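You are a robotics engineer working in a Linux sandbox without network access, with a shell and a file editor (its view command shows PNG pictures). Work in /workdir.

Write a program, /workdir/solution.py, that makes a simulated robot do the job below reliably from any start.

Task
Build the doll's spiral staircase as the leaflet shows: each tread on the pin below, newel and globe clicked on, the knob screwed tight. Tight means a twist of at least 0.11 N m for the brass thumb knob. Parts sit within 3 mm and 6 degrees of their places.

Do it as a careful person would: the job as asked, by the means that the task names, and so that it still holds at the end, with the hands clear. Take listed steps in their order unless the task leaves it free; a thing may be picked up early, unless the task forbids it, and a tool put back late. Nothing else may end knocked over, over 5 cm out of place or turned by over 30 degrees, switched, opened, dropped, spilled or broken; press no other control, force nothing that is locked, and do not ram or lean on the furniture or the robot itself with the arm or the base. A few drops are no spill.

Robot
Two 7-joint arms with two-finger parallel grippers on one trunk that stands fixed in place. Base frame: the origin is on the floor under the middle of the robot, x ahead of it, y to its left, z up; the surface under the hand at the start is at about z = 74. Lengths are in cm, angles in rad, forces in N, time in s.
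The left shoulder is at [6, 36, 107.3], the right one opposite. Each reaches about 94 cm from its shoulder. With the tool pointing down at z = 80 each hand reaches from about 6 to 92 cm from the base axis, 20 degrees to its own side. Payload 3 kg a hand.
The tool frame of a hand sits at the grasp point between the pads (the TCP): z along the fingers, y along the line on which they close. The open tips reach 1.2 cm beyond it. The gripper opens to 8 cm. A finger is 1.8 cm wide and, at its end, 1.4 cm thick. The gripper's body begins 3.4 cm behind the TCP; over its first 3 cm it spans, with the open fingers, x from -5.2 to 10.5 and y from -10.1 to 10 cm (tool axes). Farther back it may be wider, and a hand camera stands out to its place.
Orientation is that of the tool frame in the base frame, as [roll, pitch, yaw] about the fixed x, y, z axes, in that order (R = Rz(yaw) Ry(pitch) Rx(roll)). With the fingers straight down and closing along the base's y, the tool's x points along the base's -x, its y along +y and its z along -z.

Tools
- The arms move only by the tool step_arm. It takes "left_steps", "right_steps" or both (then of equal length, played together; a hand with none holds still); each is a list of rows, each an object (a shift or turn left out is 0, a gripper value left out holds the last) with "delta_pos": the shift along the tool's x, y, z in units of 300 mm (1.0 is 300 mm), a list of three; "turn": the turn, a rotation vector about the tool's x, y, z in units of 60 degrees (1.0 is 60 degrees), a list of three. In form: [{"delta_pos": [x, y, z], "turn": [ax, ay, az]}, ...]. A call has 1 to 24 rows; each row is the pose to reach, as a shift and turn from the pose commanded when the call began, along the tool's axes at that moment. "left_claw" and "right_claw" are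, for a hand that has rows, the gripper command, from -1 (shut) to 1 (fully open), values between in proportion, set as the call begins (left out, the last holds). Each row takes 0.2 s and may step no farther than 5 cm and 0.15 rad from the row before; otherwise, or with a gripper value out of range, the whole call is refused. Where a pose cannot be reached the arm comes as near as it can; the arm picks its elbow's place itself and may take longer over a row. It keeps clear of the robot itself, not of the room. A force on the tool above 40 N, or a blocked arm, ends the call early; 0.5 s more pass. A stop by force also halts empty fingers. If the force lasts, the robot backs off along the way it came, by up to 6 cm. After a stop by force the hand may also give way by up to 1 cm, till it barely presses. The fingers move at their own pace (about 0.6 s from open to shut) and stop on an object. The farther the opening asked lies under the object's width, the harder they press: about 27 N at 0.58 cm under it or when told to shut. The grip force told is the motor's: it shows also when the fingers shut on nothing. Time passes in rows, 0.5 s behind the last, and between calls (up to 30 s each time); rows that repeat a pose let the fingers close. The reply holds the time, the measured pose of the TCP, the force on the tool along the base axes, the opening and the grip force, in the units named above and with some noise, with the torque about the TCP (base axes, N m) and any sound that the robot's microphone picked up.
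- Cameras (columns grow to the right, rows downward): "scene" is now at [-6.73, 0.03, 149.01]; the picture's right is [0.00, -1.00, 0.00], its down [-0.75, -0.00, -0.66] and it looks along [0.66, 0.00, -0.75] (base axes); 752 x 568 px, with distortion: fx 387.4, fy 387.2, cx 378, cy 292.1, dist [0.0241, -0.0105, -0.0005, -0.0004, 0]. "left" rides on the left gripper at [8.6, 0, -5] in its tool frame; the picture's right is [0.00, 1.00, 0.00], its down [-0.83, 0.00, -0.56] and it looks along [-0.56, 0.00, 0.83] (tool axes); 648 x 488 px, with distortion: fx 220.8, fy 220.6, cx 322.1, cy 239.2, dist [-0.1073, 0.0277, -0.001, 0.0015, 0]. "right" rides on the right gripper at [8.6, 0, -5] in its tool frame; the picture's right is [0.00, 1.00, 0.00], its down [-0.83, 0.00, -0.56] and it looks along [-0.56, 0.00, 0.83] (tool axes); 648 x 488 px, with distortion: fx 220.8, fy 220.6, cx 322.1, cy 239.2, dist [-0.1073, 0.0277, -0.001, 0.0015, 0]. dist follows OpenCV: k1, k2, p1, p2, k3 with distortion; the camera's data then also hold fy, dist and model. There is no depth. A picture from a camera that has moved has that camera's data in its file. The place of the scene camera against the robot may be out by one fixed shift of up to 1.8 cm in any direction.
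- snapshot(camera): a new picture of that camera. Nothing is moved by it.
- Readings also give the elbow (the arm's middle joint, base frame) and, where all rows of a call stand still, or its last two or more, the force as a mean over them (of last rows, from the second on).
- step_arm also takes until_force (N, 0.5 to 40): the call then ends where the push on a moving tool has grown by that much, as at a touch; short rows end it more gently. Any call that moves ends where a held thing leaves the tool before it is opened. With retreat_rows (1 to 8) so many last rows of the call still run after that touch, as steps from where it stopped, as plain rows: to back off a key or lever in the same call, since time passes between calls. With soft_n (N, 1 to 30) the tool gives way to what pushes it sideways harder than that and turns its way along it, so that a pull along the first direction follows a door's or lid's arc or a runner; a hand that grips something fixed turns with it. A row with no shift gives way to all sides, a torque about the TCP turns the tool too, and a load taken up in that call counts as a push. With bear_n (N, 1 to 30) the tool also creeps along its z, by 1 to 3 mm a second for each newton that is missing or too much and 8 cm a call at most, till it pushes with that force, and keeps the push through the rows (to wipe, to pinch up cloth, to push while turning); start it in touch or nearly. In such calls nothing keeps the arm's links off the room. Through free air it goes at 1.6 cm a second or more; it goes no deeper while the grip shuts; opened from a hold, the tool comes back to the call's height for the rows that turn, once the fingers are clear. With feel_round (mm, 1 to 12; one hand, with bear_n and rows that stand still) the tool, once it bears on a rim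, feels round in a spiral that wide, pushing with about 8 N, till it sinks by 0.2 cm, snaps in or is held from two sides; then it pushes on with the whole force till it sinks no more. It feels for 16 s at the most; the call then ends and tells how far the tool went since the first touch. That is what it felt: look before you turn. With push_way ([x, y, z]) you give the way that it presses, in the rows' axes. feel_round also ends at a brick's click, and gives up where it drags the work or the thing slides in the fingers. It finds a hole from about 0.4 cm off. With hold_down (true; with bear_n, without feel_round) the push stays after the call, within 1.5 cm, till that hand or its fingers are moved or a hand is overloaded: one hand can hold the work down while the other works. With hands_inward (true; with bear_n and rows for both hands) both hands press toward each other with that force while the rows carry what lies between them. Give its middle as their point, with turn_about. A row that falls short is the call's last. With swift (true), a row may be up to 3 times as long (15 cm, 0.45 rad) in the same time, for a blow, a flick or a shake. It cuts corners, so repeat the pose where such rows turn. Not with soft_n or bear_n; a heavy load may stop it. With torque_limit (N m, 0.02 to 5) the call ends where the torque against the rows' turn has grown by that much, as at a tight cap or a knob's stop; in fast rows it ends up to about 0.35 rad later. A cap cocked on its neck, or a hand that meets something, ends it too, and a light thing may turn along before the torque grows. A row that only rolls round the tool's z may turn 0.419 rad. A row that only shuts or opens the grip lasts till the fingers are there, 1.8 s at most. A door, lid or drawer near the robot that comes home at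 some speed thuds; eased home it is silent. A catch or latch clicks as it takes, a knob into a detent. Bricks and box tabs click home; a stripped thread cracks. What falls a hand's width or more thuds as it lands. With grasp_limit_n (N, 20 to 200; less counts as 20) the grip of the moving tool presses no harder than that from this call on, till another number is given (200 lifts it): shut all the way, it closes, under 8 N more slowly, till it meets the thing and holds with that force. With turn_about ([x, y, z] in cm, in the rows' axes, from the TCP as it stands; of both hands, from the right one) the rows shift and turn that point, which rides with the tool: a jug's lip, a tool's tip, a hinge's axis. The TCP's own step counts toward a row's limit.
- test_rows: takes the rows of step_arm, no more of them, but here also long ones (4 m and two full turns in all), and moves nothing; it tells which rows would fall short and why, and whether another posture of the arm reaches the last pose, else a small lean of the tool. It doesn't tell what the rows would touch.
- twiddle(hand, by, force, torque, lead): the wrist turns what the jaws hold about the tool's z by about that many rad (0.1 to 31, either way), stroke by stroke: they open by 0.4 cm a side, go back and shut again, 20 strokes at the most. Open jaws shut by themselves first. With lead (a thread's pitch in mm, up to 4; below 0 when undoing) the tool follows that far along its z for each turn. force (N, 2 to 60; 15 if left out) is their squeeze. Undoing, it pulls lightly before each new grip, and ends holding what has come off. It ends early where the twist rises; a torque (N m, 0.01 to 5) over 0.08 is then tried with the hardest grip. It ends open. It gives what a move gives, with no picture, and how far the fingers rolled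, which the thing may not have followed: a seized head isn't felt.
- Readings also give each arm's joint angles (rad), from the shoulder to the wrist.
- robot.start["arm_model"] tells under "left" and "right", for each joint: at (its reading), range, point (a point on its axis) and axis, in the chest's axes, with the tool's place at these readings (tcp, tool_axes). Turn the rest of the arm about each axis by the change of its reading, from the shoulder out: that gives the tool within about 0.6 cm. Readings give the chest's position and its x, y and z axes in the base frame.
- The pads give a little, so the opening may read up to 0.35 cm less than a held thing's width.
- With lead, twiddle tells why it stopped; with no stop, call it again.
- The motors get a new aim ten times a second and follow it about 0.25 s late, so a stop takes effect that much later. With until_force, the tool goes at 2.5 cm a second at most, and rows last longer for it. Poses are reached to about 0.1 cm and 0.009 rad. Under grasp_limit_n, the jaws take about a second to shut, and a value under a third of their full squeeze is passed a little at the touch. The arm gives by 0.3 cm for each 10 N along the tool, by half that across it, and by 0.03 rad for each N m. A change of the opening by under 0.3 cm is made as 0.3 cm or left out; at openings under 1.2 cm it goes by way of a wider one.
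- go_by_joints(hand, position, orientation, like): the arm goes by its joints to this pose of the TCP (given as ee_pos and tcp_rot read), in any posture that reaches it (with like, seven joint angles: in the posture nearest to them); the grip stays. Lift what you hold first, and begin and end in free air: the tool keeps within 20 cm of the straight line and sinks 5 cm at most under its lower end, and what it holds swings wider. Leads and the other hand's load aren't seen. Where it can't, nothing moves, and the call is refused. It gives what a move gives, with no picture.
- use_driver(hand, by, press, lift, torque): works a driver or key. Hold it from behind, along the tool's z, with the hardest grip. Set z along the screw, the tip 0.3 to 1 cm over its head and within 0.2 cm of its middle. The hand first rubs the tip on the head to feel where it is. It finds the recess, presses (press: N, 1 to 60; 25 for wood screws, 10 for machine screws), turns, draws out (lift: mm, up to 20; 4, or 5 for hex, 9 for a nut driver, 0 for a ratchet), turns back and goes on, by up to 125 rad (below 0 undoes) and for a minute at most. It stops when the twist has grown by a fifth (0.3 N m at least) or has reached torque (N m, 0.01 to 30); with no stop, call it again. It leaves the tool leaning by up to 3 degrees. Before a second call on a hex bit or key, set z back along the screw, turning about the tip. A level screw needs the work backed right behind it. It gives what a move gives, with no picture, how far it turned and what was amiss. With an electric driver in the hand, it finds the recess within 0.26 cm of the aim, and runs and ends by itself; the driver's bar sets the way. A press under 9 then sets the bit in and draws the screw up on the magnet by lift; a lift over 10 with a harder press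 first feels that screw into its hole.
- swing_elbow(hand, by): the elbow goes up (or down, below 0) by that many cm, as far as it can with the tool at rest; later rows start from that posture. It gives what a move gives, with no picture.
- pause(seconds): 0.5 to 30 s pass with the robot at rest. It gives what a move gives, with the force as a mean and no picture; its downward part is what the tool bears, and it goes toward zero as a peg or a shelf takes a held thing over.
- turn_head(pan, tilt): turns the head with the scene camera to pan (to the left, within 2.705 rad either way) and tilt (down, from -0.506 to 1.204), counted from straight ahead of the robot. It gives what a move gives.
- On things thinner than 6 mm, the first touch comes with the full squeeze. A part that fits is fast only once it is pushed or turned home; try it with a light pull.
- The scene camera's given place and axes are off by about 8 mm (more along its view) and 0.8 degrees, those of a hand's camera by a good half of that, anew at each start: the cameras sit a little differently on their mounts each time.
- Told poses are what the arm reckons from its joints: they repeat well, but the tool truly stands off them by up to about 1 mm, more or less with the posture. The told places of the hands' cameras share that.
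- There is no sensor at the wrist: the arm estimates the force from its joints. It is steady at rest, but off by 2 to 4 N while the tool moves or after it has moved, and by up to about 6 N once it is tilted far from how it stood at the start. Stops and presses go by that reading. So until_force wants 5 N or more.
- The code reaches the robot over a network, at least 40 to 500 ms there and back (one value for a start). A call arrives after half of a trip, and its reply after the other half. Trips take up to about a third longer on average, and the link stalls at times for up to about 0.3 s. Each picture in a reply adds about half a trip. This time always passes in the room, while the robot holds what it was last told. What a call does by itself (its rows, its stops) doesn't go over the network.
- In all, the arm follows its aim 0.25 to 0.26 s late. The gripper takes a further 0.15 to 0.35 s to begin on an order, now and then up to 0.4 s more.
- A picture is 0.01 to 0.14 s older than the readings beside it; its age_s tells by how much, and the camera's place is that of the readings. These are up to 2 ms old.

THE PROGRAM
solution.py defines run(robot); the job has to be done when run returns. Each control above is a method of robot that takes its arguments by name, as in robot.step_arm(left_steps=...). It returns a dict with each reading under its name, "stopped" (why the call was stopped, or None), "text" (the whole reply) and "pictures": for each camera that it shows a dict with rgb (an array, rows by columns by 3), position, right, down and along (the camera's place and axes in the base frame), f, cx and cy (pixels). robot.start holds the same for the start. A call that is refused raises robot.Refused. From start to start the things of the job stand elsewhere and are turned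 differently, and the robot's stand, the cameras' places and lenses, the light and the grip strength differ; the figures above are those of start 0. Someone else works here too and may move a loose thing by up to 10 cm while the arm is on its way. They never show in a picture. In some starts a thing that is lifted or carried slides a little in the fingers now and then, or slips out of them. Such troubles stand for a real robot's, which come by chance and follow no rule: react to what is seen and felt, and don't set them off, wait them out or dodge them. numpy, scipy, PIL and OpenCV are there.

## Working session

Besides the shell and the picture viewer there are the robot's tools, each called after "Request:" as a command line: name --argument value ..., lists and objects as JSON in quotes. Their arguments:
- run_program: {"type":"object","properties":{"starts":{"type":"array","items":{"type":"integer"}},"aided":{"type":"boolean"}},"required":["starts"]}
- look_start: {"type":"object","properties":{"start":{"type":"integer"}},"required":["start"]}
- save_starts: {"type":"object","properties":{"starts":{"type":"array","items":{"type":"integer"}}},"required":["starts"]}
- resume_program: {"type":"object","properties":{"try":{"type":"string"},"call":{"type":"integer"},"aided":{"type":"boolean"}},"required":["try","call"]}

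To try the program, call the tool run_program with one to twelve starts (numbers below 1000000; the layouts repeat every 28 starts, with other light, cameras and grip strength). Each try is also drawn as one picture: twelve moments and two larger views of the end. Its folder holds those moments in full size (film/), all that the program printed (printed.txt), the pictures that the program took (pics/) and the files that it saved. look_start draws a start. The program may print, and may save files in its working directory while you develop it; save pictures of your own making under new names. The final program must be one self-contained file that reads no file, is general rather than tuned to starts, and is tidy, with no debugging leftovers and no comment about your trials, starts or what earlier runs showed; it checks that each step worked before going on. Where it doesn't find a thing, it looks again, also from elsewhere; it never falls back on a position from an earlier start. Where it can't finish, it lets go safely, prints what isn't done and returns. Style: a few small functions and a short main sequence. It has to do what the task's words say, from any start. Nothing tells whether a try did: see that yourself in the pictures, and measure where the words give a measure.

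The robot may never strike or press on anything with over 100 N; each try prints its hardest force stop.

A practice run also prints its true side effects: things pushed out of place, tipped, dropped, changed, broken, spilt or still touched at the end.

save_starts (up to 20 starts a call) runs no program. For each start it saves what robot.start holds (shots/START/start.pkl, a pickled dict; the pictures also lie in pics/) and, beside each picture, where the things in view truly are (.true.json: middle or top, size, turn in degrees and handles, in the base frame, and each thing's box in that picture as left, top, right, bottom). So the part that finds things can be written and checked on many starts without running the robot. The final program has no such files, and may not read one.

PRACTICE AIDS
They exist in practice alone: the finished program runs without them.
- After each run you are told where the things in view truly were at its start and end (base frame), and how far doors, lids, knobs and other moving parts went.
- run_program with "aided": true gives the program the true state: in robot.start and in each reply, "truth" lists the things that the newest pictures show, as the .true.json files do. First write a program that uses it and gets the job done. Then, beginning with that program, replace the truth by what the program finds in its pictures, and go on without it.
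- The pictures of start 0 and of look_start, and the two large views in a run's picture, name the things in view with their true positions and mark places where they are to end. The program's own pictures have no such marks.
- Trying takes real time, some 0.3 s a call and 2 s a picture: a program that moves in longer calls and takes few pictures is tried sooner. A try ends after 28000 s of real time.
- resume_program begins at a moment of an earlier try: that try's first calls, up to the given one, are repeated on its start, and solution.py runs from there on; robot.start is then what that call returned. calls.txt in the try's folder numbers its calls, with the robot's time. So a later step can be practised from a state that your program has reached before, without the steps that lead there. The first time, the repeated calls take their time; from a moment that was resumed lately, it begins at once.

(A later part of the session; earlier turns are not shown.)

```bash
mkdir -p /workdir/dev; cd /workdir/dev; cat > base.py <<'EOF'
import numpy as np, cv2, pickle
from scipy.spatial.transform import Rotation as Rot

def unit(v):
    v=np.asarray(v,float); return v/np.linalg.norm(v)
def rays(pic, uv):
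    K=np.array([[pic['f'],0,pic['cx']],[0,pic['fy'],pic['cy']],[0,0,1.]])
    n=cv2.undistortPointsIter(np.asarray(uv,float).reshape(-1,1,2),K,np.asarray(pic['dist'],float),None,None,(3,40,1e-9)).reshape(-1,2)
    d=n[:,:1]*np.asarray(pic['right'])+n[:,1:]*np.asarray(pic['down'])+np.asarray(pic['along'])
    return d/np.linalg.norm(d,axis=1,keepdims=True)
def on_plane(pic,uv,z):
    d=rays(pic,uv); p=np.asarray(pic['position'])
    return p+d*((z-p[2])/d[:,2])[:,None]
def project(pic,P):
    q=np.asarray(P,float).reshape(-1,3)-np.asarray(pic['position'])
    w=q@np.asarray(pic['along']); x=q@np.asarray(pic['right'])/w; y=q@np.asarray(pic['down'])/w
    k1,k2,p1,p2,k3=pic['dist']; r=x*x+y*y; s=1+r*(k1+r*(k2+r*k3))
    return np.c_[pic['f']*(x*s+2*p1*x*y+p2*(r+2*x*x))+pic['cx'],pic['fy']*(y*s+p1*(r+2*y*y)+2*p2*x*y)+pic['cy']]
def tri(obs):
    A=np.zeros((3,3));b=np.zeros(3)
    for pic,uv in obs:
        d=rays(pic,[uv])[0];M=np.eye(3)-np.outer(d,d);A+=M;b+=M@np.asarray(pic['position'])
    return np.linalg.solve(A,b)
def rz(a): return Rot.from_euler('z',a).as_matrix()
def ry(a): return Rot.from_euler('y',a).as_matrix()
DOWN=np.diag([-1.,1,-1])
class Arm:
    def __init__(s,robot,hand):
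        s.r=robot;s.h=hand;s.take(robot.start);s.p=s.pos.copy();s.R=s.rot.copy()
    def take(s,rep):
        s.rep=rep;s.pos=np.array(rep[s.h+'_ee_pos'],float);s.rot=Rot.from_euler('xyz',rep[s.h+'_tcp_rot']).as_matrix()
    def go(s,p,R=None,claw=None,step=4.0,astep=.14,**kw):
        p=np.asarray(p,float);R=s.R if R is None else R
        while True:
            d=s.R.T@(p-s.p);rv=Rot.from_matrix(s.R.T@R).as_rotvec()
            n=max(1,int(np.ceil(max(np.linalg.norm(d)/step,np.linalg.norm(rv)/astep))))
            m=min(n,24)
            rows=[dict(delta_pos=list(d*k/n/30),turn=list(rv*k/n/(np.pi/3))) for k in range(1,m+1)]
            a={s.h+'_steps':rows}
            if claw is not None:a[s.h+'_claw']=claw
            rep=s.r.step_arm(**a,**kw);s.take(rep)
            if rep['stopped']:
                print('STOP',rep['stopped']);s.p=s.pos.copy();s.R=s.rot.copy();return rep
            s.p=s.p+s.R@d*m/n;s.R=s.R@Rot.from_rotvec(rv*m/n).as_matrix()
            if m==n:
                if np.linalg.norm(s.pos-s.p)>.3: print('OFF',s.pos,s.p, rep['text'][:300])
                return rep
    def snap(s):
        return s.r.snapshot(camera=s.h)['pictures'][s.h]
EOF
cat > t1.py <<'EOF'
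from base import *
s=pickle.load(open('../shots/0/start.pkl','rb'));P=s['pictures']
print(on_plane(P['scene'],[(314,228),(454,241)],74))
print(on_plane(P['right'],[(327,263),(468,270)],74))
print(tri([(P['scene'],(316,118)),(P['left'],(283,440))]))
print(tri([(P['scene'],(368,197)),(P['right'],(518,306))]))
print(tri([(P['scene'],(370,268)),(P['right'],(442,220)),(P['left'],(189,289))]))
print(tri([(P['scene'],(320,123)),(P['left'],(283,440))]))
print(tri([(P['scene'],(412,132)),(P['right'],(392,403))]))
EOF
python3 t1.py
```

```text
[[ 83.9150921   19.45845093  74.        ]
 [ 78.22102984 -21.7178635   74.        ]]
[[ 79.27541643 -21.38090636  74.        ]
 [ 82.05009268  15.35776391  74.        ]]
[111.65976316  17.80266688  91.96294338]
[66.1508217   2.48901043 97.9088611 ]
[65.63775314  1.97678079 76.75781423]
[111.57523899  17.24600653  91.24835765]
[93.34213586 -8.86411711 99.29355061]
```

```bash
cd /workdir; cat dev/base.py > solution.py; cat >> solution.py <<'EOF'
CAM=np.array([8.6,0,-5.])
def run(robot):
    r=Arm(robot,'right');l=Arm(robot,'left')
    l.go([40,45,110])
    R=rz(-0.1)@ry(-np.radians(30))@DOWN
    for c in ([72,-12,104],[76,-14,96],[76,-4,98],[77,7,98],[77,7,94],[76,-4,94],[74,-14,91]):
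        r.go(np.array(c)-R@CAM,R); r.snap()
    r.go([70,-14,110],DOWN)
    print(r.rep['text']); print(r.rep.keys())
EOF
```

```text
(no output)
```

Request:
run_program --starts '[0]' --aided true

```text
start 0: the program ran to its end; ended at 17 s after 16 calls; force stops 0; side effects: none; picture: runs/004_start0/film.png
truly, at the start (base frame, cm): stair tread middle [48.5, 18.1, 78.7], turned -17.0 degrees; stair tread middle [62.2, -34.1, 78.7], turned -79.0 degrees; stair tread middle [49.1, 31.5, 78.7], turned -83.0 degrees; stair tread middle [48.8, -27.2, 78.7], turned 23.0 degrees; stair tread middle [59.2, 20.9, 78.7], turned -105.0 degrees; stair tread middle [58.3, -14.0, 78.7], turned -63.0 degrees; stair tread middle [58.6, 40.5, 78.7], turned 178.0 degrees; stair tread middle [44.2, -38.3, 78.5], turned 64.0 degrees; stair tread middle [68.8, 18.2, 78.7], turned 16.0 degrees; stair tread middle [69.3, -14.6, 78.7], turned 71.0 degrees; stair tread middle [70.9, 32.4, 78.7], turned 60.0 degrees; wide landing middle [71.6, -33.2, 78.7], turned -109.0 degrees; wooden collar middle [53.3, 4.2, 75.9], turned -150.0 degrees; tiny bay topiary middle [59.3, -24.0, 77.4], turned -22.0 degrees; brass thumb knob middle [59.1, 33.1, 76.2], turned 56.0 degrees; newel post middle [48.8, 1.4, 78.4], turned -90.0 degrees
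truly, at the end (base frame, cm): stair tread middle [48.5, 18.1, 78.7], turned -17.0 degrees; stair tread middle [62.2, -34.1, 78.7], turned -79.0 degrees; stair tread middle [49.1, 31.5, 78.7], turned -83.0 degrees; stair tread middle [48.8, -27.2, 78.7], turned 23.0 degrees; stair tread middle [59.2, 20.9, 78.7], turned -105.0 degrees; stair tread middle [58.3, -14.0, 78.7], turned -63.0 degrees; stair tread middle [58.6, 40.5, 78.7], turned 178.0 degrees; stair tread middle [44.2, -38.3, 78.5], turned 64.0 degrees; stair tread middle [68.8, 18.2, 78.7], turned 16.0 degrees; stair tread middle [69.3, -14.6, 78.7], turned 71.0 degrees; stair tread middle [70.9, 32.4, 78.7], turned 60.0 degrees; wide landing middle [71.6, -33.2, 78.7], turned -109.0 degrees; wooden collar middle [53.3, 4.2, 75.9], turned -150.0 degrees; tiny bay topiary middle [59.3, -24.0, 77.4], turned -22.0 degrees; brass thumb knob middle [59.1, 33.1, 76.2], turned 56.0 degrees; newel post middle [48.8, 1.4, 78.4], turned -90.0 degrees
torque: [0.01, -0.07, 0.02]
left_grip_width: 7.99
left_grasp_force: 0.0
left_joint angles: [-0.072, -0.651, -0.166, 2.599, -0.106, 1.19, -0.162]
left_elbow: [-6.81, 36.48, 137.
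OFF [85.35 -9.9  93.99] [85.89812082 -4.99312471 93.96987298] time_s: 12.0
left_ee_pos: [40.01, 44.97, 110.03]
left_tcp_rot: [-3.141, 0.0, -3.141]
left_force: [1.3, 1.0, -0.4]
left_wrist_torque: [-0.11, 0.29, -0.01]
left_grip_width: 7.99
left_grasp_force: 0.0
left_joint angles: [-0.072, -0.651, -0.166, 2.599, -0.106, 1.19, -0.162]
left_elbow: [-6.72, 36.48, 13
OFF [ 83.34 -19.84  90.88] [ 83.89812082 -14.99312471  90.96987298] time_s: 14.0
left_ee_pos: [40.0, 45.01, 110.02]
left_tcp_rot: [-3.141, 0.0, -3.14]
left_force: [1.2, 0.7, -0.1]
left_wrist_torque: [-0.05, 0.15, 0.06]
left_grip_width: 7.99
left_grasp_force: 0.1
left_joint angles: [-0.072, -0.651, -0.166, 2.599, -0.106, 1.19, -0.162]
left_elbow: [-6.79, 36.5, 137.4]
OFF [ 69.51 -18.96 109.95] [ 70. -14. 110.] time_s: 16.6
left_ee_pos: [40.0, 45.01, 110.02]
left_tcp_rot: [-3.141, 0.0, -3.14]
left_force: [0.5, -0.2, -0.3]
left_wrist_torque: [0.09, 0.16, 0.02]
left_grip_width: 7.99
left_grasp_force: 0.0
left_joint angles: [-0.072, -0.651, -0.166, 2.599, -0.106, 1.19, -0.162]
left_elbow: [-6.79, 36.5, 137.4]
time_s: 16.6
left_ee_pos: [40.0, 45.01, 110.02]
left_tcp_rot: [-3.141, 0.0, -3.14]
left_force: [0.5, -0.2, -0.3]
left_wrist_torque: [0.09, 0.16, 0.02]
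left_grip_width: 7.99
left_grasp_force: 0.0
left_joint angles: [-0.072, -0.651, -0.166, 2.599, -0.106, 1.19, -0.162]
left_elbow: [-6.79, 36.5, 137.4]
right_ee_pos: [69.51, -18.96, 109.95]
right_tcp_rot: [3.14, 0.002, 3.142]
right_force: [2.3, 0.0, 0.8]
right_wrist_torque: [0.1, 0.08, -0.01]
right_grip_width: 7.99
right_grasp_force: 0.1
right_joint angles: [0.026, 0.333, 0.279, 1.562, -0.093, 1.258, 0.318]
right_elbow: [23.82, -33.31, 134.61]
right joints allow a turn about the tool's z of: [1.745, -4.363]
chest position: [0.01, -0.01, 107.28]
chest axes: [[1.0, 0.0, 0.0], [0.0, 1.0, 0.0], [0.0, 0.0, 1.0]]
head pan, tilt: [0.003, 0.855]
dict_keys(['stopped', 'text', 'time_s', 'left_ee_pos', 'left_tcp_rot', 'left_force', 'left_wrist_torque', 'left_grip_width', 'left_grasp_force', 'left_joint angles', 'left_elbow', 'right_ee_pos', 'right_tcp_rot', 'right_force', 'right_wrist_torque', 'right_grip_width', 'right_grasp_force', 'right_joint angles', 'right_elbow', "right joints allow a turn about the tool's z of", 'chest position', 'chest axes', 'head pan, tilt', 'truth', 'pictures'])
```

```bash
cd /workdir/runs/004_start0; ls . pics; cat calls.txt | cut -c1-200; grep -A3 -E "^(OFF|STOP)" printed.txt | head -20
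```

```text
.:
calls.txt
film
film.png
pics
printed.txt
solution.py

pics:
000_left.json
000_left.png
000_right.json
000_right.png
000_scene.json
000_scene.png
003_right.json
003_right.png
006_right.json
006_right.png
008_right.json
008_right.png
010_right.json
010_right.png
012_right.json
012_right.png
015_right.json
015_right.png
017_right.json
017_right.png
1 1.8 s step_arm
2 4.7 s step_arm
3 4.8 s snapshot
4 6.8 s step_arm
5 6.8 s snapshot
6 8.1 s step_arm
7 8.1 s snapshot
8 9.4 s step_arm
9 9.5 s snapshot
10 10.4 s step_arm
11 10.5 s snapshot
12 12.0 s step_arm
13 12.0 s snapshot
14 14.0 s step_arm
15 14.1 s snapshot
16 16.6 s step_arm
OFF [86.31  1.1  97.98] [86.89812082  6.00687529 97.96987298] time_s: 9.4
left_ee_pos: [39.97, 45.05, 110.0]
left_tcp_rot: [-3.141, 0.0, -3.14]
left_force: [1.1, 0.8, -1.1]
--
OFF [86.36  1.18 93.99] [86.89812082  6.00687529 93.96987298] time_s: 10.4
left_ee_pos: [39.99, 45.03, 110.0]
left_tcp_rot: [-3.141, 0.0, -3.141]
left_force: [1.0, 0.8, -0.4]
--
OFF [85.35 -9.9  93.99] [85.89812082 -4.99312471 93.96987298] time_s: 12.0
left_ee_pos: [40.01, 44.97, 110.03]
left_tcp_rot: [-3.141, 0.0, -3.141]
left_force: [1.3, 1.0, -0.4]
--
OFF [ 83.34 -19.84  90.88] [ 83.89812082 -14.99312471  90.96987298] time_s: 14.0
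left_ee_pos: [40.0, 45.01, 110.02]
left_tcp_rot: [-3.141, 0.0, -3.14]
left_force: [1.2, 0.7, -0.1]
--
```

View /workdir/runs/004_start0/film.png

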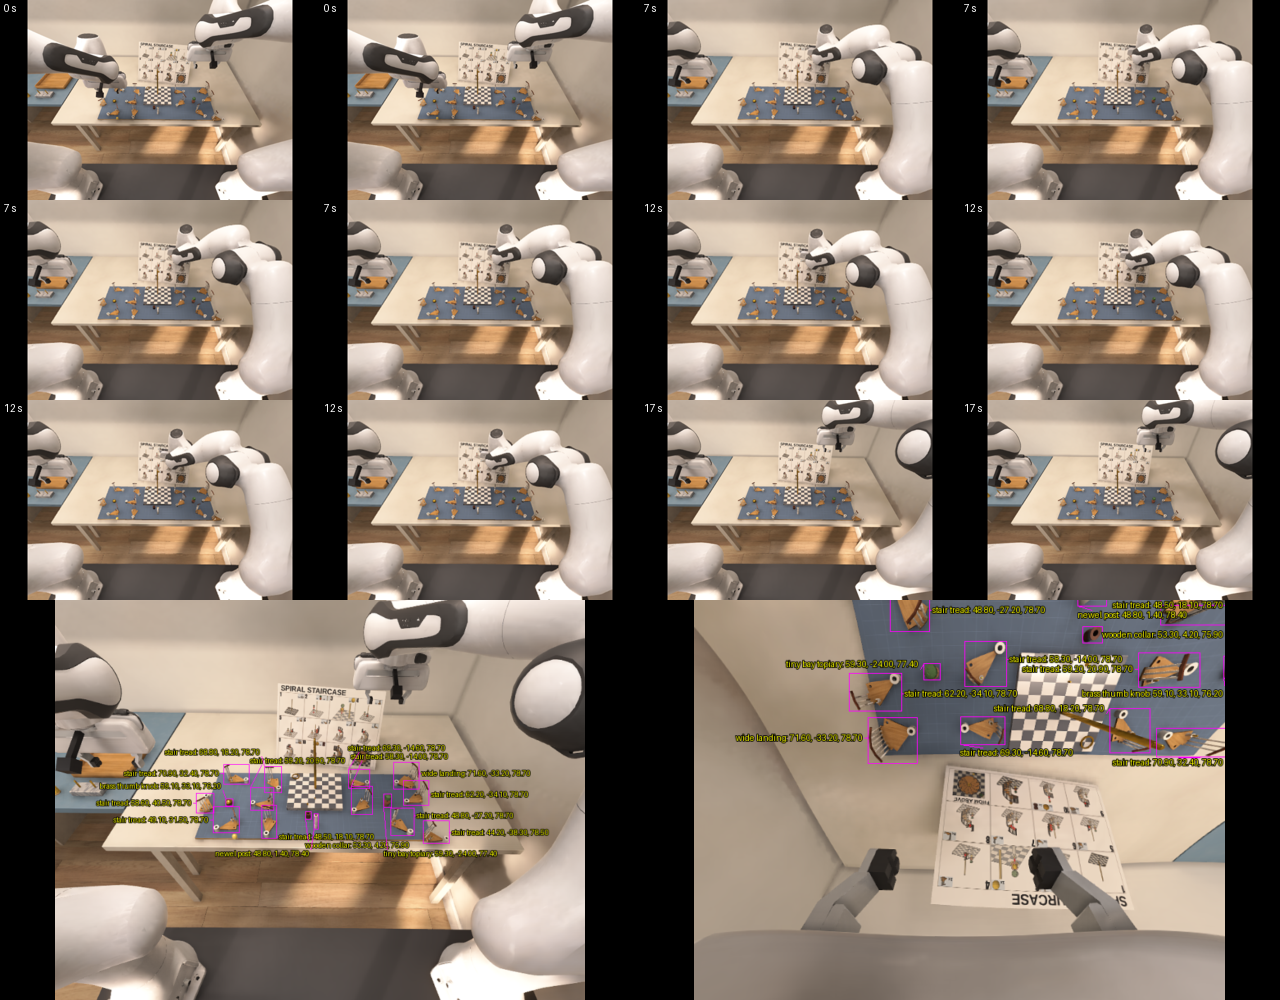

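```bash
cd /workdir/runs/004_start0/pics; python3 -c "
from PIL import Image
W=Image.new('RGB',(3*648,2*488))
for i,n in enumerate(['003','006','010','012','015','017']):
    W.paste(Image.open(n+'_right.png').rotate(180),((i%3)*648,(i//3)*488))
W.save('/tmp/a.png')"
```

```text
(no output)
```

View /tmp/a.png

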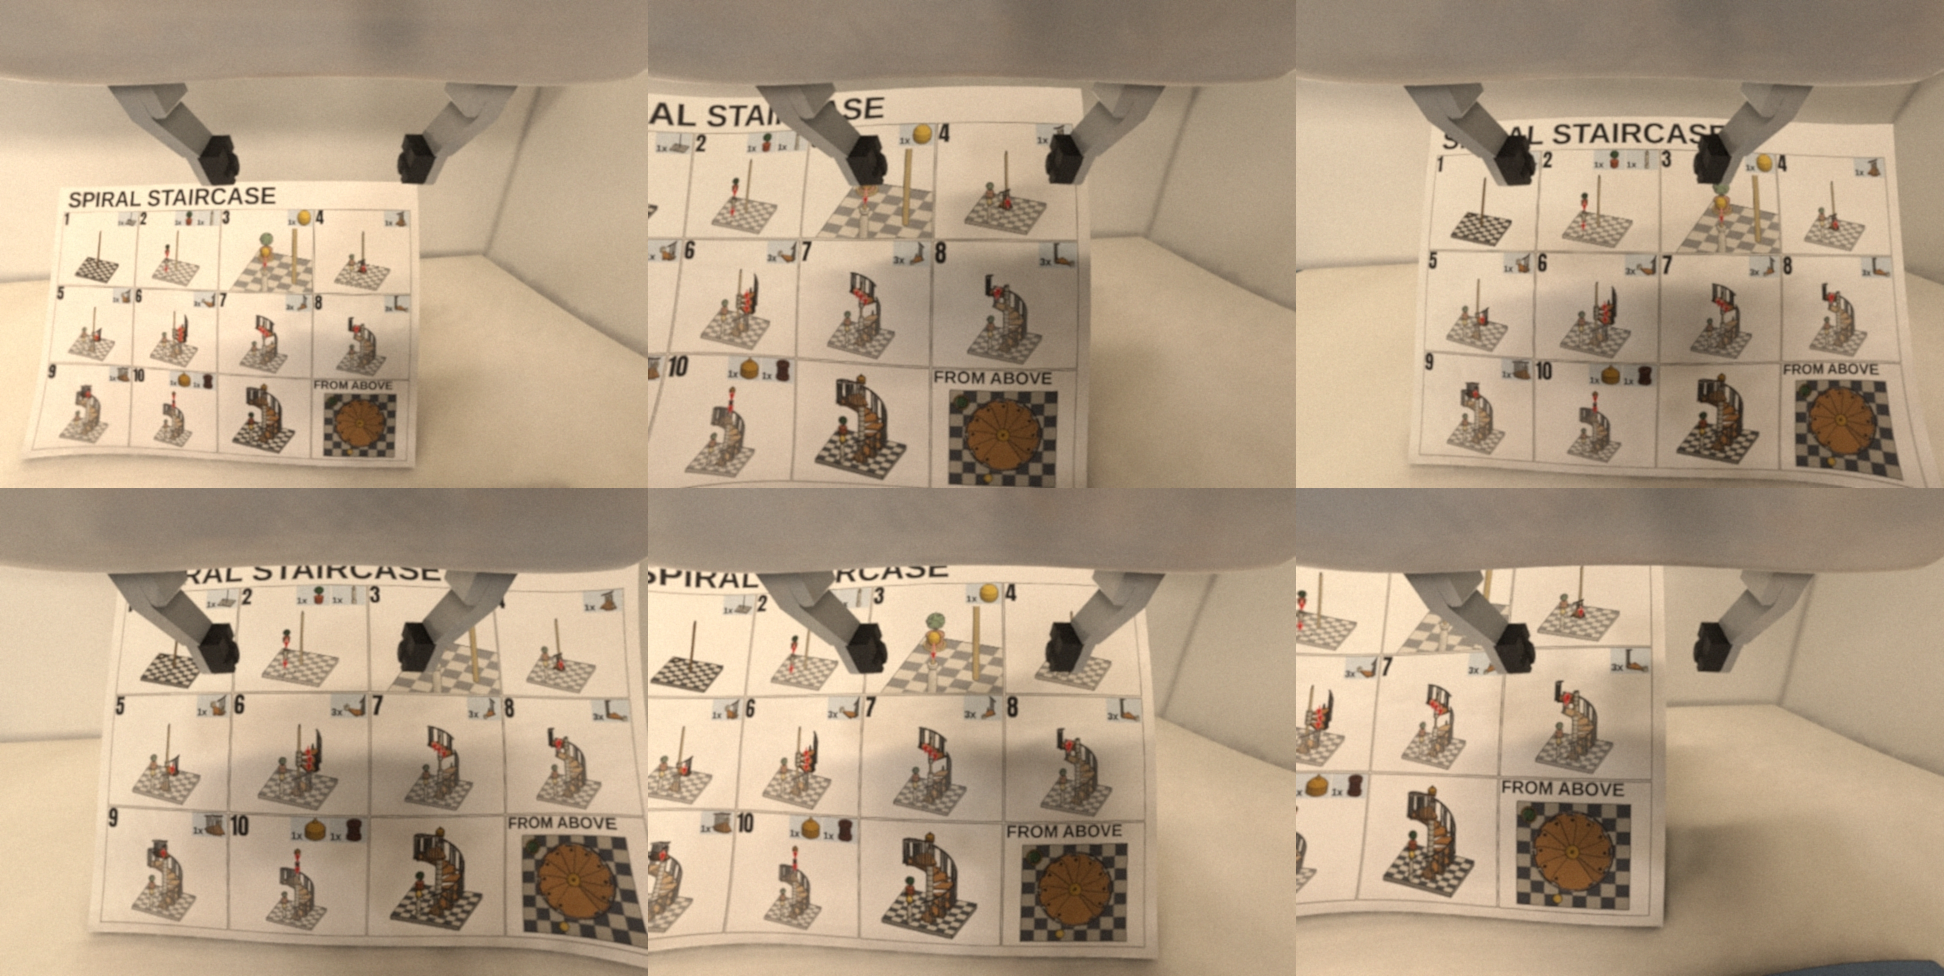

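```bash
cd /workdir/runs/004_start0/pics; python3 -c "
from PIL import Image
a=Image.open('017_right.png').rotate(180).crop((0,70,380,440)).resize((1140,1110),Image.LANCZOS)
b=Image.open('015_right.png').rotate(180).crop((90,90,370,460)).resize((840,1110),Image.LANCZOS)
W=Image.new('RGB',(1980,1110));W.paste(a,(0,0));W.paste(b,(1140,0))
W.save('/tmp/a.png')"
```

```text
(no output)
```

View /tmp/a.png

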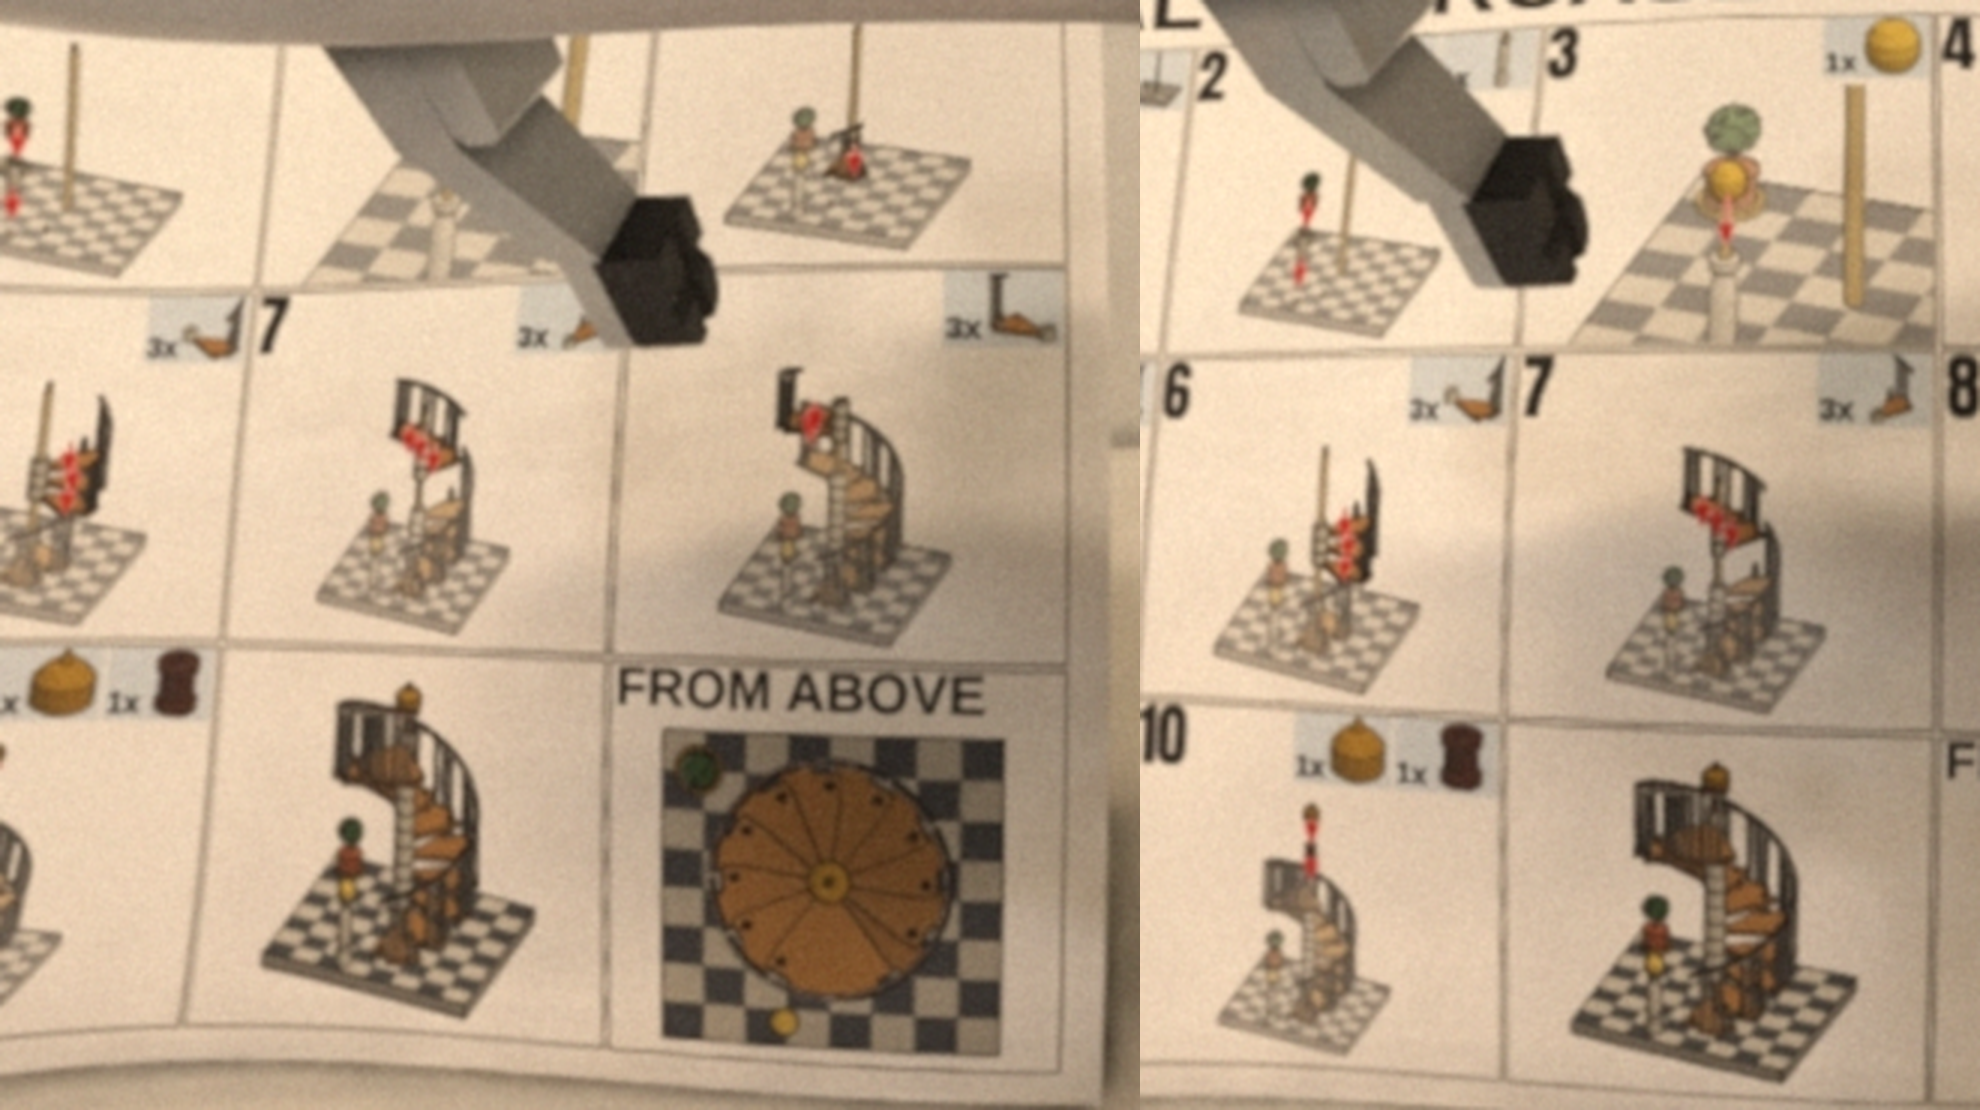

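```bash
cd /workdir; python3 - <<'EOF'
import re
s=open('dev/base.py').read()
s=s.replace("""        while True:
            d=s.R.T""","""        while True:
            s.p=s.pos.copy();s.R=s.rot.copy()
            d=s.R.T""").replace("print('OFF',s.pos,s.p, rep['text'][:300])","print('OFF',s.pos,s.p)")
s+='''
CAM=np.array([8.6,0,-5.])
def tool(az,tilt):
    """az: direction of the camera side (tool x); tilt>0 raises the camera side."""
    return rz(np.radians(az)+np.pi)@ry(np.radians(tilt))@DOWN
'''
open('dev/base.py','w').write(s)
EOF
cat dev/base.py > solution.py; cat >> solution.py <<'EOF'
def run(robot):
    r=Arm(robot,'right');l=Arm(robot,'left')
    l.go([40,45,110])
    def view(a,c,az,tilt,name):
        R=tool(az,tilt); a.go(np.array(c)-R@CAM,R); p=a.snap(); pics[name]=p; print(name,a.pos,p['position'])
    pics={}
    # tread at 48.8,-27.2
    view(r,[48,-27,100],180,25,'a0')
    view(r,[48,-27,95],180,25,'a1')
    view(r,[42,-27,92],180,10,'a2')
    view(r,[38,-27,86],180,-10,'a3')
    view(r,[36,-27,81],180,-35,'a4')
    view(r,[36,-32,81],180,-35,'a5')
    view(r,[34,-20,81],180,-35,'a6')
    view(r,[34,-38,80],180,-35,'a7')
    view(r,[34,-30,90],180,-10,'a8')
    view(r,[34,1,90],180,-10,'b0')
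    view(r,[38,1,84],180,-20,'b1')
    view(r,[38,4,80],180,-35,'b2')
    view(r,[38,-3,90],180,-10,'b3')
    view(r,[48,-3,92],180,0,'b4')
    view(r,[48,-8,98],180,10,'b5')
    r.go([50,-20,105],DOWN)
    view(r,[68,-33,98],180,20,'c0')
    view(r,[63,-33,92],180,0,'c1')
    view(r,[52,-24,92],180,0,'c2')
    r.go([45,-25,110],DOWN)
    view(l,[50,33,92],180,0,'d0')
    view(l,[34,30,88],180,-10,'d1')
    view(l,[33,27,80],180,-35,'d2')
    view(l,[36,20,81],180,-35,'d3')
    view(l,[40,20,95],180,0,'d4')
    view(l,[60,12,95],150,0,'d5')
    l.go([45,30,110],DOWN)
    pickle.dump(pics,open('pics.pkl','wb'))
EOF
```

```text
(no output)
```

Request:
run_program --starts '[0]'

```text
start 0: the program ran to its end; ended at 54 s after 52 calls; force stops 0; side effects: none; picture: runs/005_start0/film.png
truly, at the start (base frame, cm): stair tread middle [48.5, 18.1, 78.7], turned -17.0 degrees; stair tread middle [62.2, -34.1, 78.7], turned -79.0 degrees; stair tread middle [49.1, 31.5, 78.7], turned -83.0 degrees; stair tread middle [48.8, -27.2, 78.7], turned 23.0 degrees; stair tread middle [59.2, 20.9, 78.7], turned -105.0 degrees; stair tread middle [58.3, -14.0, 78.7], turned -63.0 degrees; stair tread middle [58.6, 40.5, 78.7], turned 178.0 degrees; stair tread middle [44.2, -38.3, 78.5], turned 64.0 degrees; stair tread middle [68.8, 18.2, 78.7], turned 16.0 degrees; stair tread middle [69.3, -14.6, 78.7], turned 71.0 degrees; stair tread middle [70.9, 32.4, 78.7], turned 60.0 degrees; wide landing middle [71.6, -33.2, 78.7], turned -109.0 degrees; wooden collar middle [53.3, 4.2, 75.9], turned -150.0 degrees; tiny bay topiary middle [59.3, -24.0, 77.4], turned -22.0 degrees; brass thumb knob middle [59.1, 33.1, 76.2], turned 56.0 degrees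; newel post middle [48.8, 1.4, 78.4], turned -90.0 degrees
truly, at the end (base frame, cm): stair tread middle [48.5, 18.1, 78.7], turned -17.0 degrees; stair tread middle [62.2, -34.1, 78.7], turned -79.0 degrees; stair tread middle [54.1, 32.5, 78.7], turned -56.0 degrees; stair tread middle [48.8, -27.2, 78.7], turned 23.0 degrees; stair tread middle [59.2, 20.9, 78.7], turned -105.0 degrees; stair tread middle [58.3, -14.0, 78.7], turned -63.0 degrees; stair tread middle [58.6, 40.5, 78.7], turned 178.0 degrees; stair tread middle [45.4, -48.9, 77.8], turned 78.0 degrees; stair tread middle [68.8, 18.2, 78.7], turned 16.0 degrees; stair tread middle [69.3, -14.6, 78.7], turned 71.0 degrees; stair tread middle [70.9, 32.4, 78.7], turned 60.0 degrees; wide landing middle [71.6, -33.2, 78.7], turned -109.0 degrees; wooden collar middle [53.3, 4.2, 75.9], turned -150.0 degrees; tiny bay topiary middle [59.3, -24.0, 77.4], turned -22.0 degrees; brass thumb knob middle [59.1, 33.1, 76.2], turned 56.0 degrees; newel post middle [48.8, 1.4, 78.4], turned -90.0 degrees
a0 [ 53.65 -26.98  91.88] [ 48.09 -27.   100.03]
a1 [ 53.74 -26.98  86.86] [ 48.12 -26.95  94.96]
a2 [ 49.65 -27.1   85.51] [ 42.1  -27.07  91.98]
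a3 [ 47.33 -26.96  82.59] [ 38.08 -26.95  86.04]
a4 [ 45.93 -27.03  81.83] [ 36.05 -27.02  81.  ]
a5 [ 45.79 -31.98  81.81] [ 35.95 -31.92  80.98]
a6 [ 44.05 -20.11  81.81] [ 34.21 -20.09  80.96]
a7 [ 43.87 -37.86  80.79] [ 33.97 -37.84  79.95]
a8 [ 43.28 -30.01  86.63] [ 34.01 -29.96  89.99]
b0 [43.27  0.9  86.58] [33.98  0.85 90.03]
b1 [47.81  0.92 82.19] [38.06  1.01 83.96]
b2 [47.93  4.03 80.87] [38.05  4.09 80.04]
b3 [47.31 -2.92 86.6 ] [38.07 -2.96 89.97]
b4 [56.55 -3.04 86.94] [48.07 -3.06 91.96]
b5 [55.65 -7.97 91.6 ] [48.1  -7.96 97.98]
c0 [ 74.27 -32.92  90.38] [ 67.97 -32.91  98.05]
c1 [ 71.62 -33.04  86.9 ] [ 63.11 -32.99  91.91]
c2 [ 60.52 -24.01  87.06] [ 52.03 -23.94  92.08]
d0 [58.58 33.05 87.04] [50.02 32.91 92.17]
d1 [43.31 30.07 84.54] [34.01 29.95 88.09]
d2 [42.96 27.02 80.79] [33.03 26.86 80.16]
d3 [45.86 20.02 81.8 ] [35.97 19.89 81.09]
d4 [48.57 19.96 90.05] [40.03 19.8  95.14]
d5 [67.25  7.81 89.99] [59.92 12.12 95.1 ]
OFF [ 44.89  29.58 109.99] [ 45.  30. 110.]
```

```bash
cd /workdir/dev; cat > mont.py <<'EOF'
import pickle,sys,cv2,numpy as np
def mont(ims,cols,out='/tmp/a.png',labels=None):
    h=max(i.shape[0] for i in ims);w=max(i.shape[1] for i in ims);rows=(len(ims)+cols-1)//cols
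    W=np.zeros((rows*h,cols*w,3),np.uint8)
    for k,i in enumerate(ims):
        i=np.ascontiguousarray(i).copy()
        if labels: cv2.putText(i,str(labels[k]),(4,18),0,.6,(255,0,0),2)
        W[k//cols*h:k//cols*h+i.shape[0],k%cols*w:k%cols*w+i.shape[1]]=i
    cv2.imwrite(out,W[...,::-1])
if __name__=='__main__':
    P=pickle.load(open(sys.argv[1],'rb'));N=sys.argv[2:]
    mont([P[n]['rgb'][::-1,::-1] for n in N],3,labels=N)
EOF
python3 mont.py ../runs/005_start0/pics.pkl a0 a1 a2 a3 a4 a5 a6 a7 a8
```

```text
(no output)
```

View /tmp/a.png

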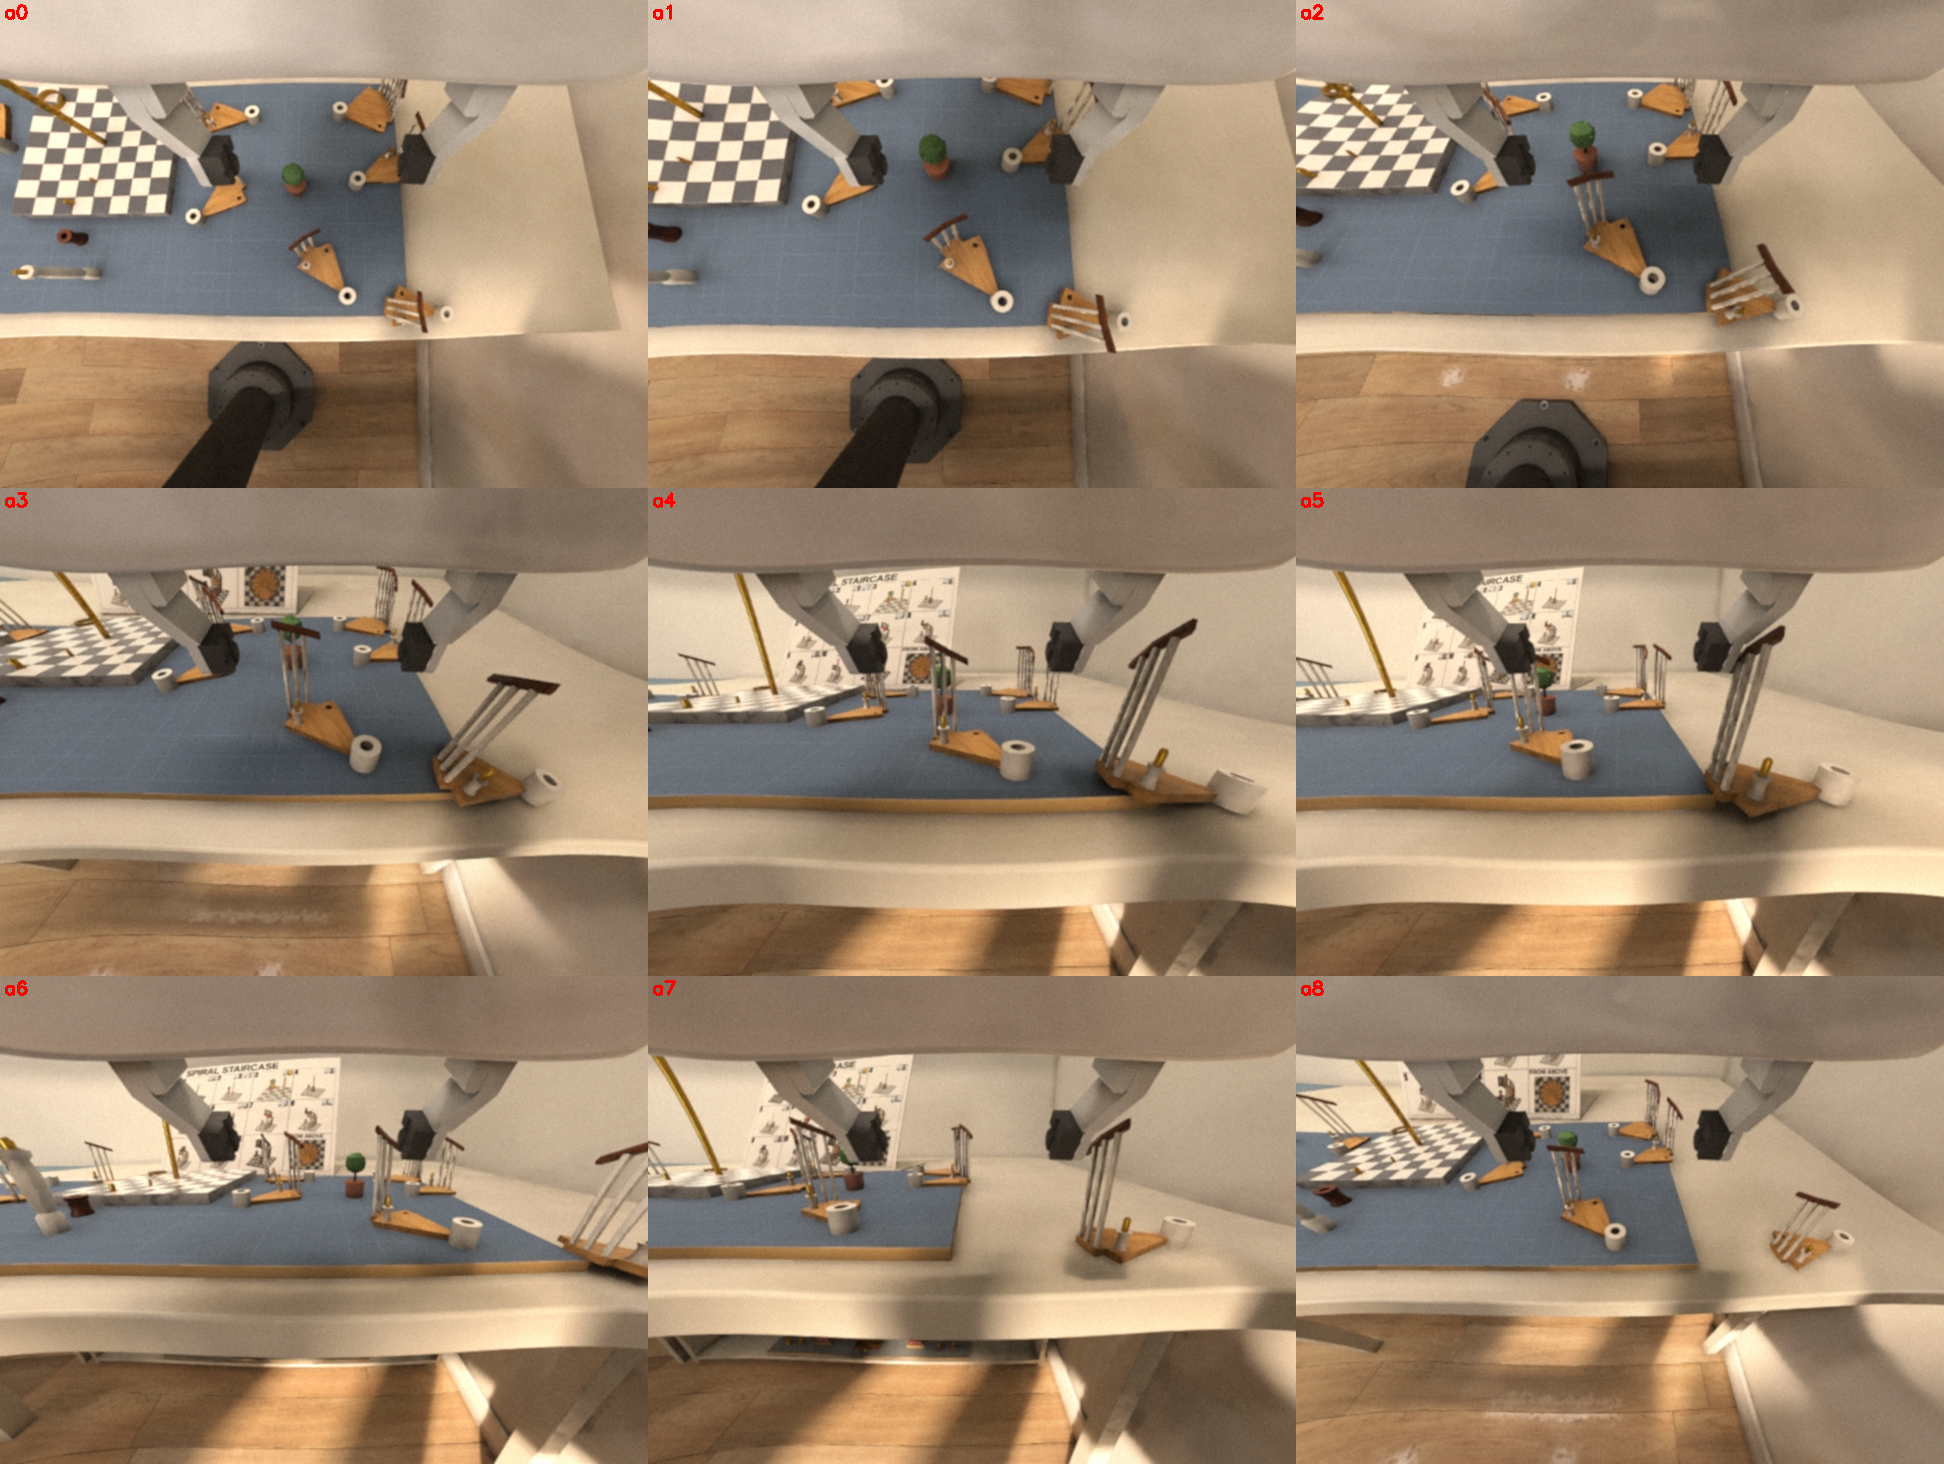

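```bash
cd /workdir/dev; cat > crop.py <<'EOF'
import pickle,sys,cv2,numpy as np
from mont import mont
def crop(rgb,x,y,w,h,s,grid=True):
    """rotated-180 picture crop with ticks in rotated coordinates"""
    im=cv2.resize(np.ascontiguousarray(rgb[::-1,::-1][y:y+h,x:x+w]),None,fx=s,fy=s,interpolation=cv2.INTER_CUBIC)
    if grid:
        for u in range((x+19)//20*20,x+w,20):
            X=int((u-x+.5)*s);cv2.line(im,(X,0),(X,8),(255,0,0),1);cv2.putText(im,str(u),(X-12,20),0,.4,(255,0,0),1)
        for v in range((y+19)//20*20,y+h,20):
            Y=int((v-y+.5)*s);cv2.line(im,(0,Y),(8,Y),(255,0,0),1);cv2.putText(im,str(v),(10,Y+4),0,.4,(255,0,0),1)
    return im
EOF
python3 - <<'EOF'
from crop import *
P=pickle.load(open('../runs/005_start0/pics.pkl','rb'))
mont([crop(P['a1']['rgb'],260,200,120,120,8),crop(P['a4']['rgb'],420,115,240,240,4)],2)
EOF
python3 mont.py ../runs/005_start0/pics.pkl b0 b1 b2 b3 b4 b5 c0 c1 c2; cp /tmp/a.png /tmp/b.png; python3 - <<'EOF'
from crop import *
P=pickle.load(open('../runs/005_start0/pics.pkl','rb'))
mont([crop(P['a1']['rgb'],260,200,120,120,8),crop(P['a4']['rgb'],420,115,228,228,4)],2)
EOF
```

```text
(no output)
```

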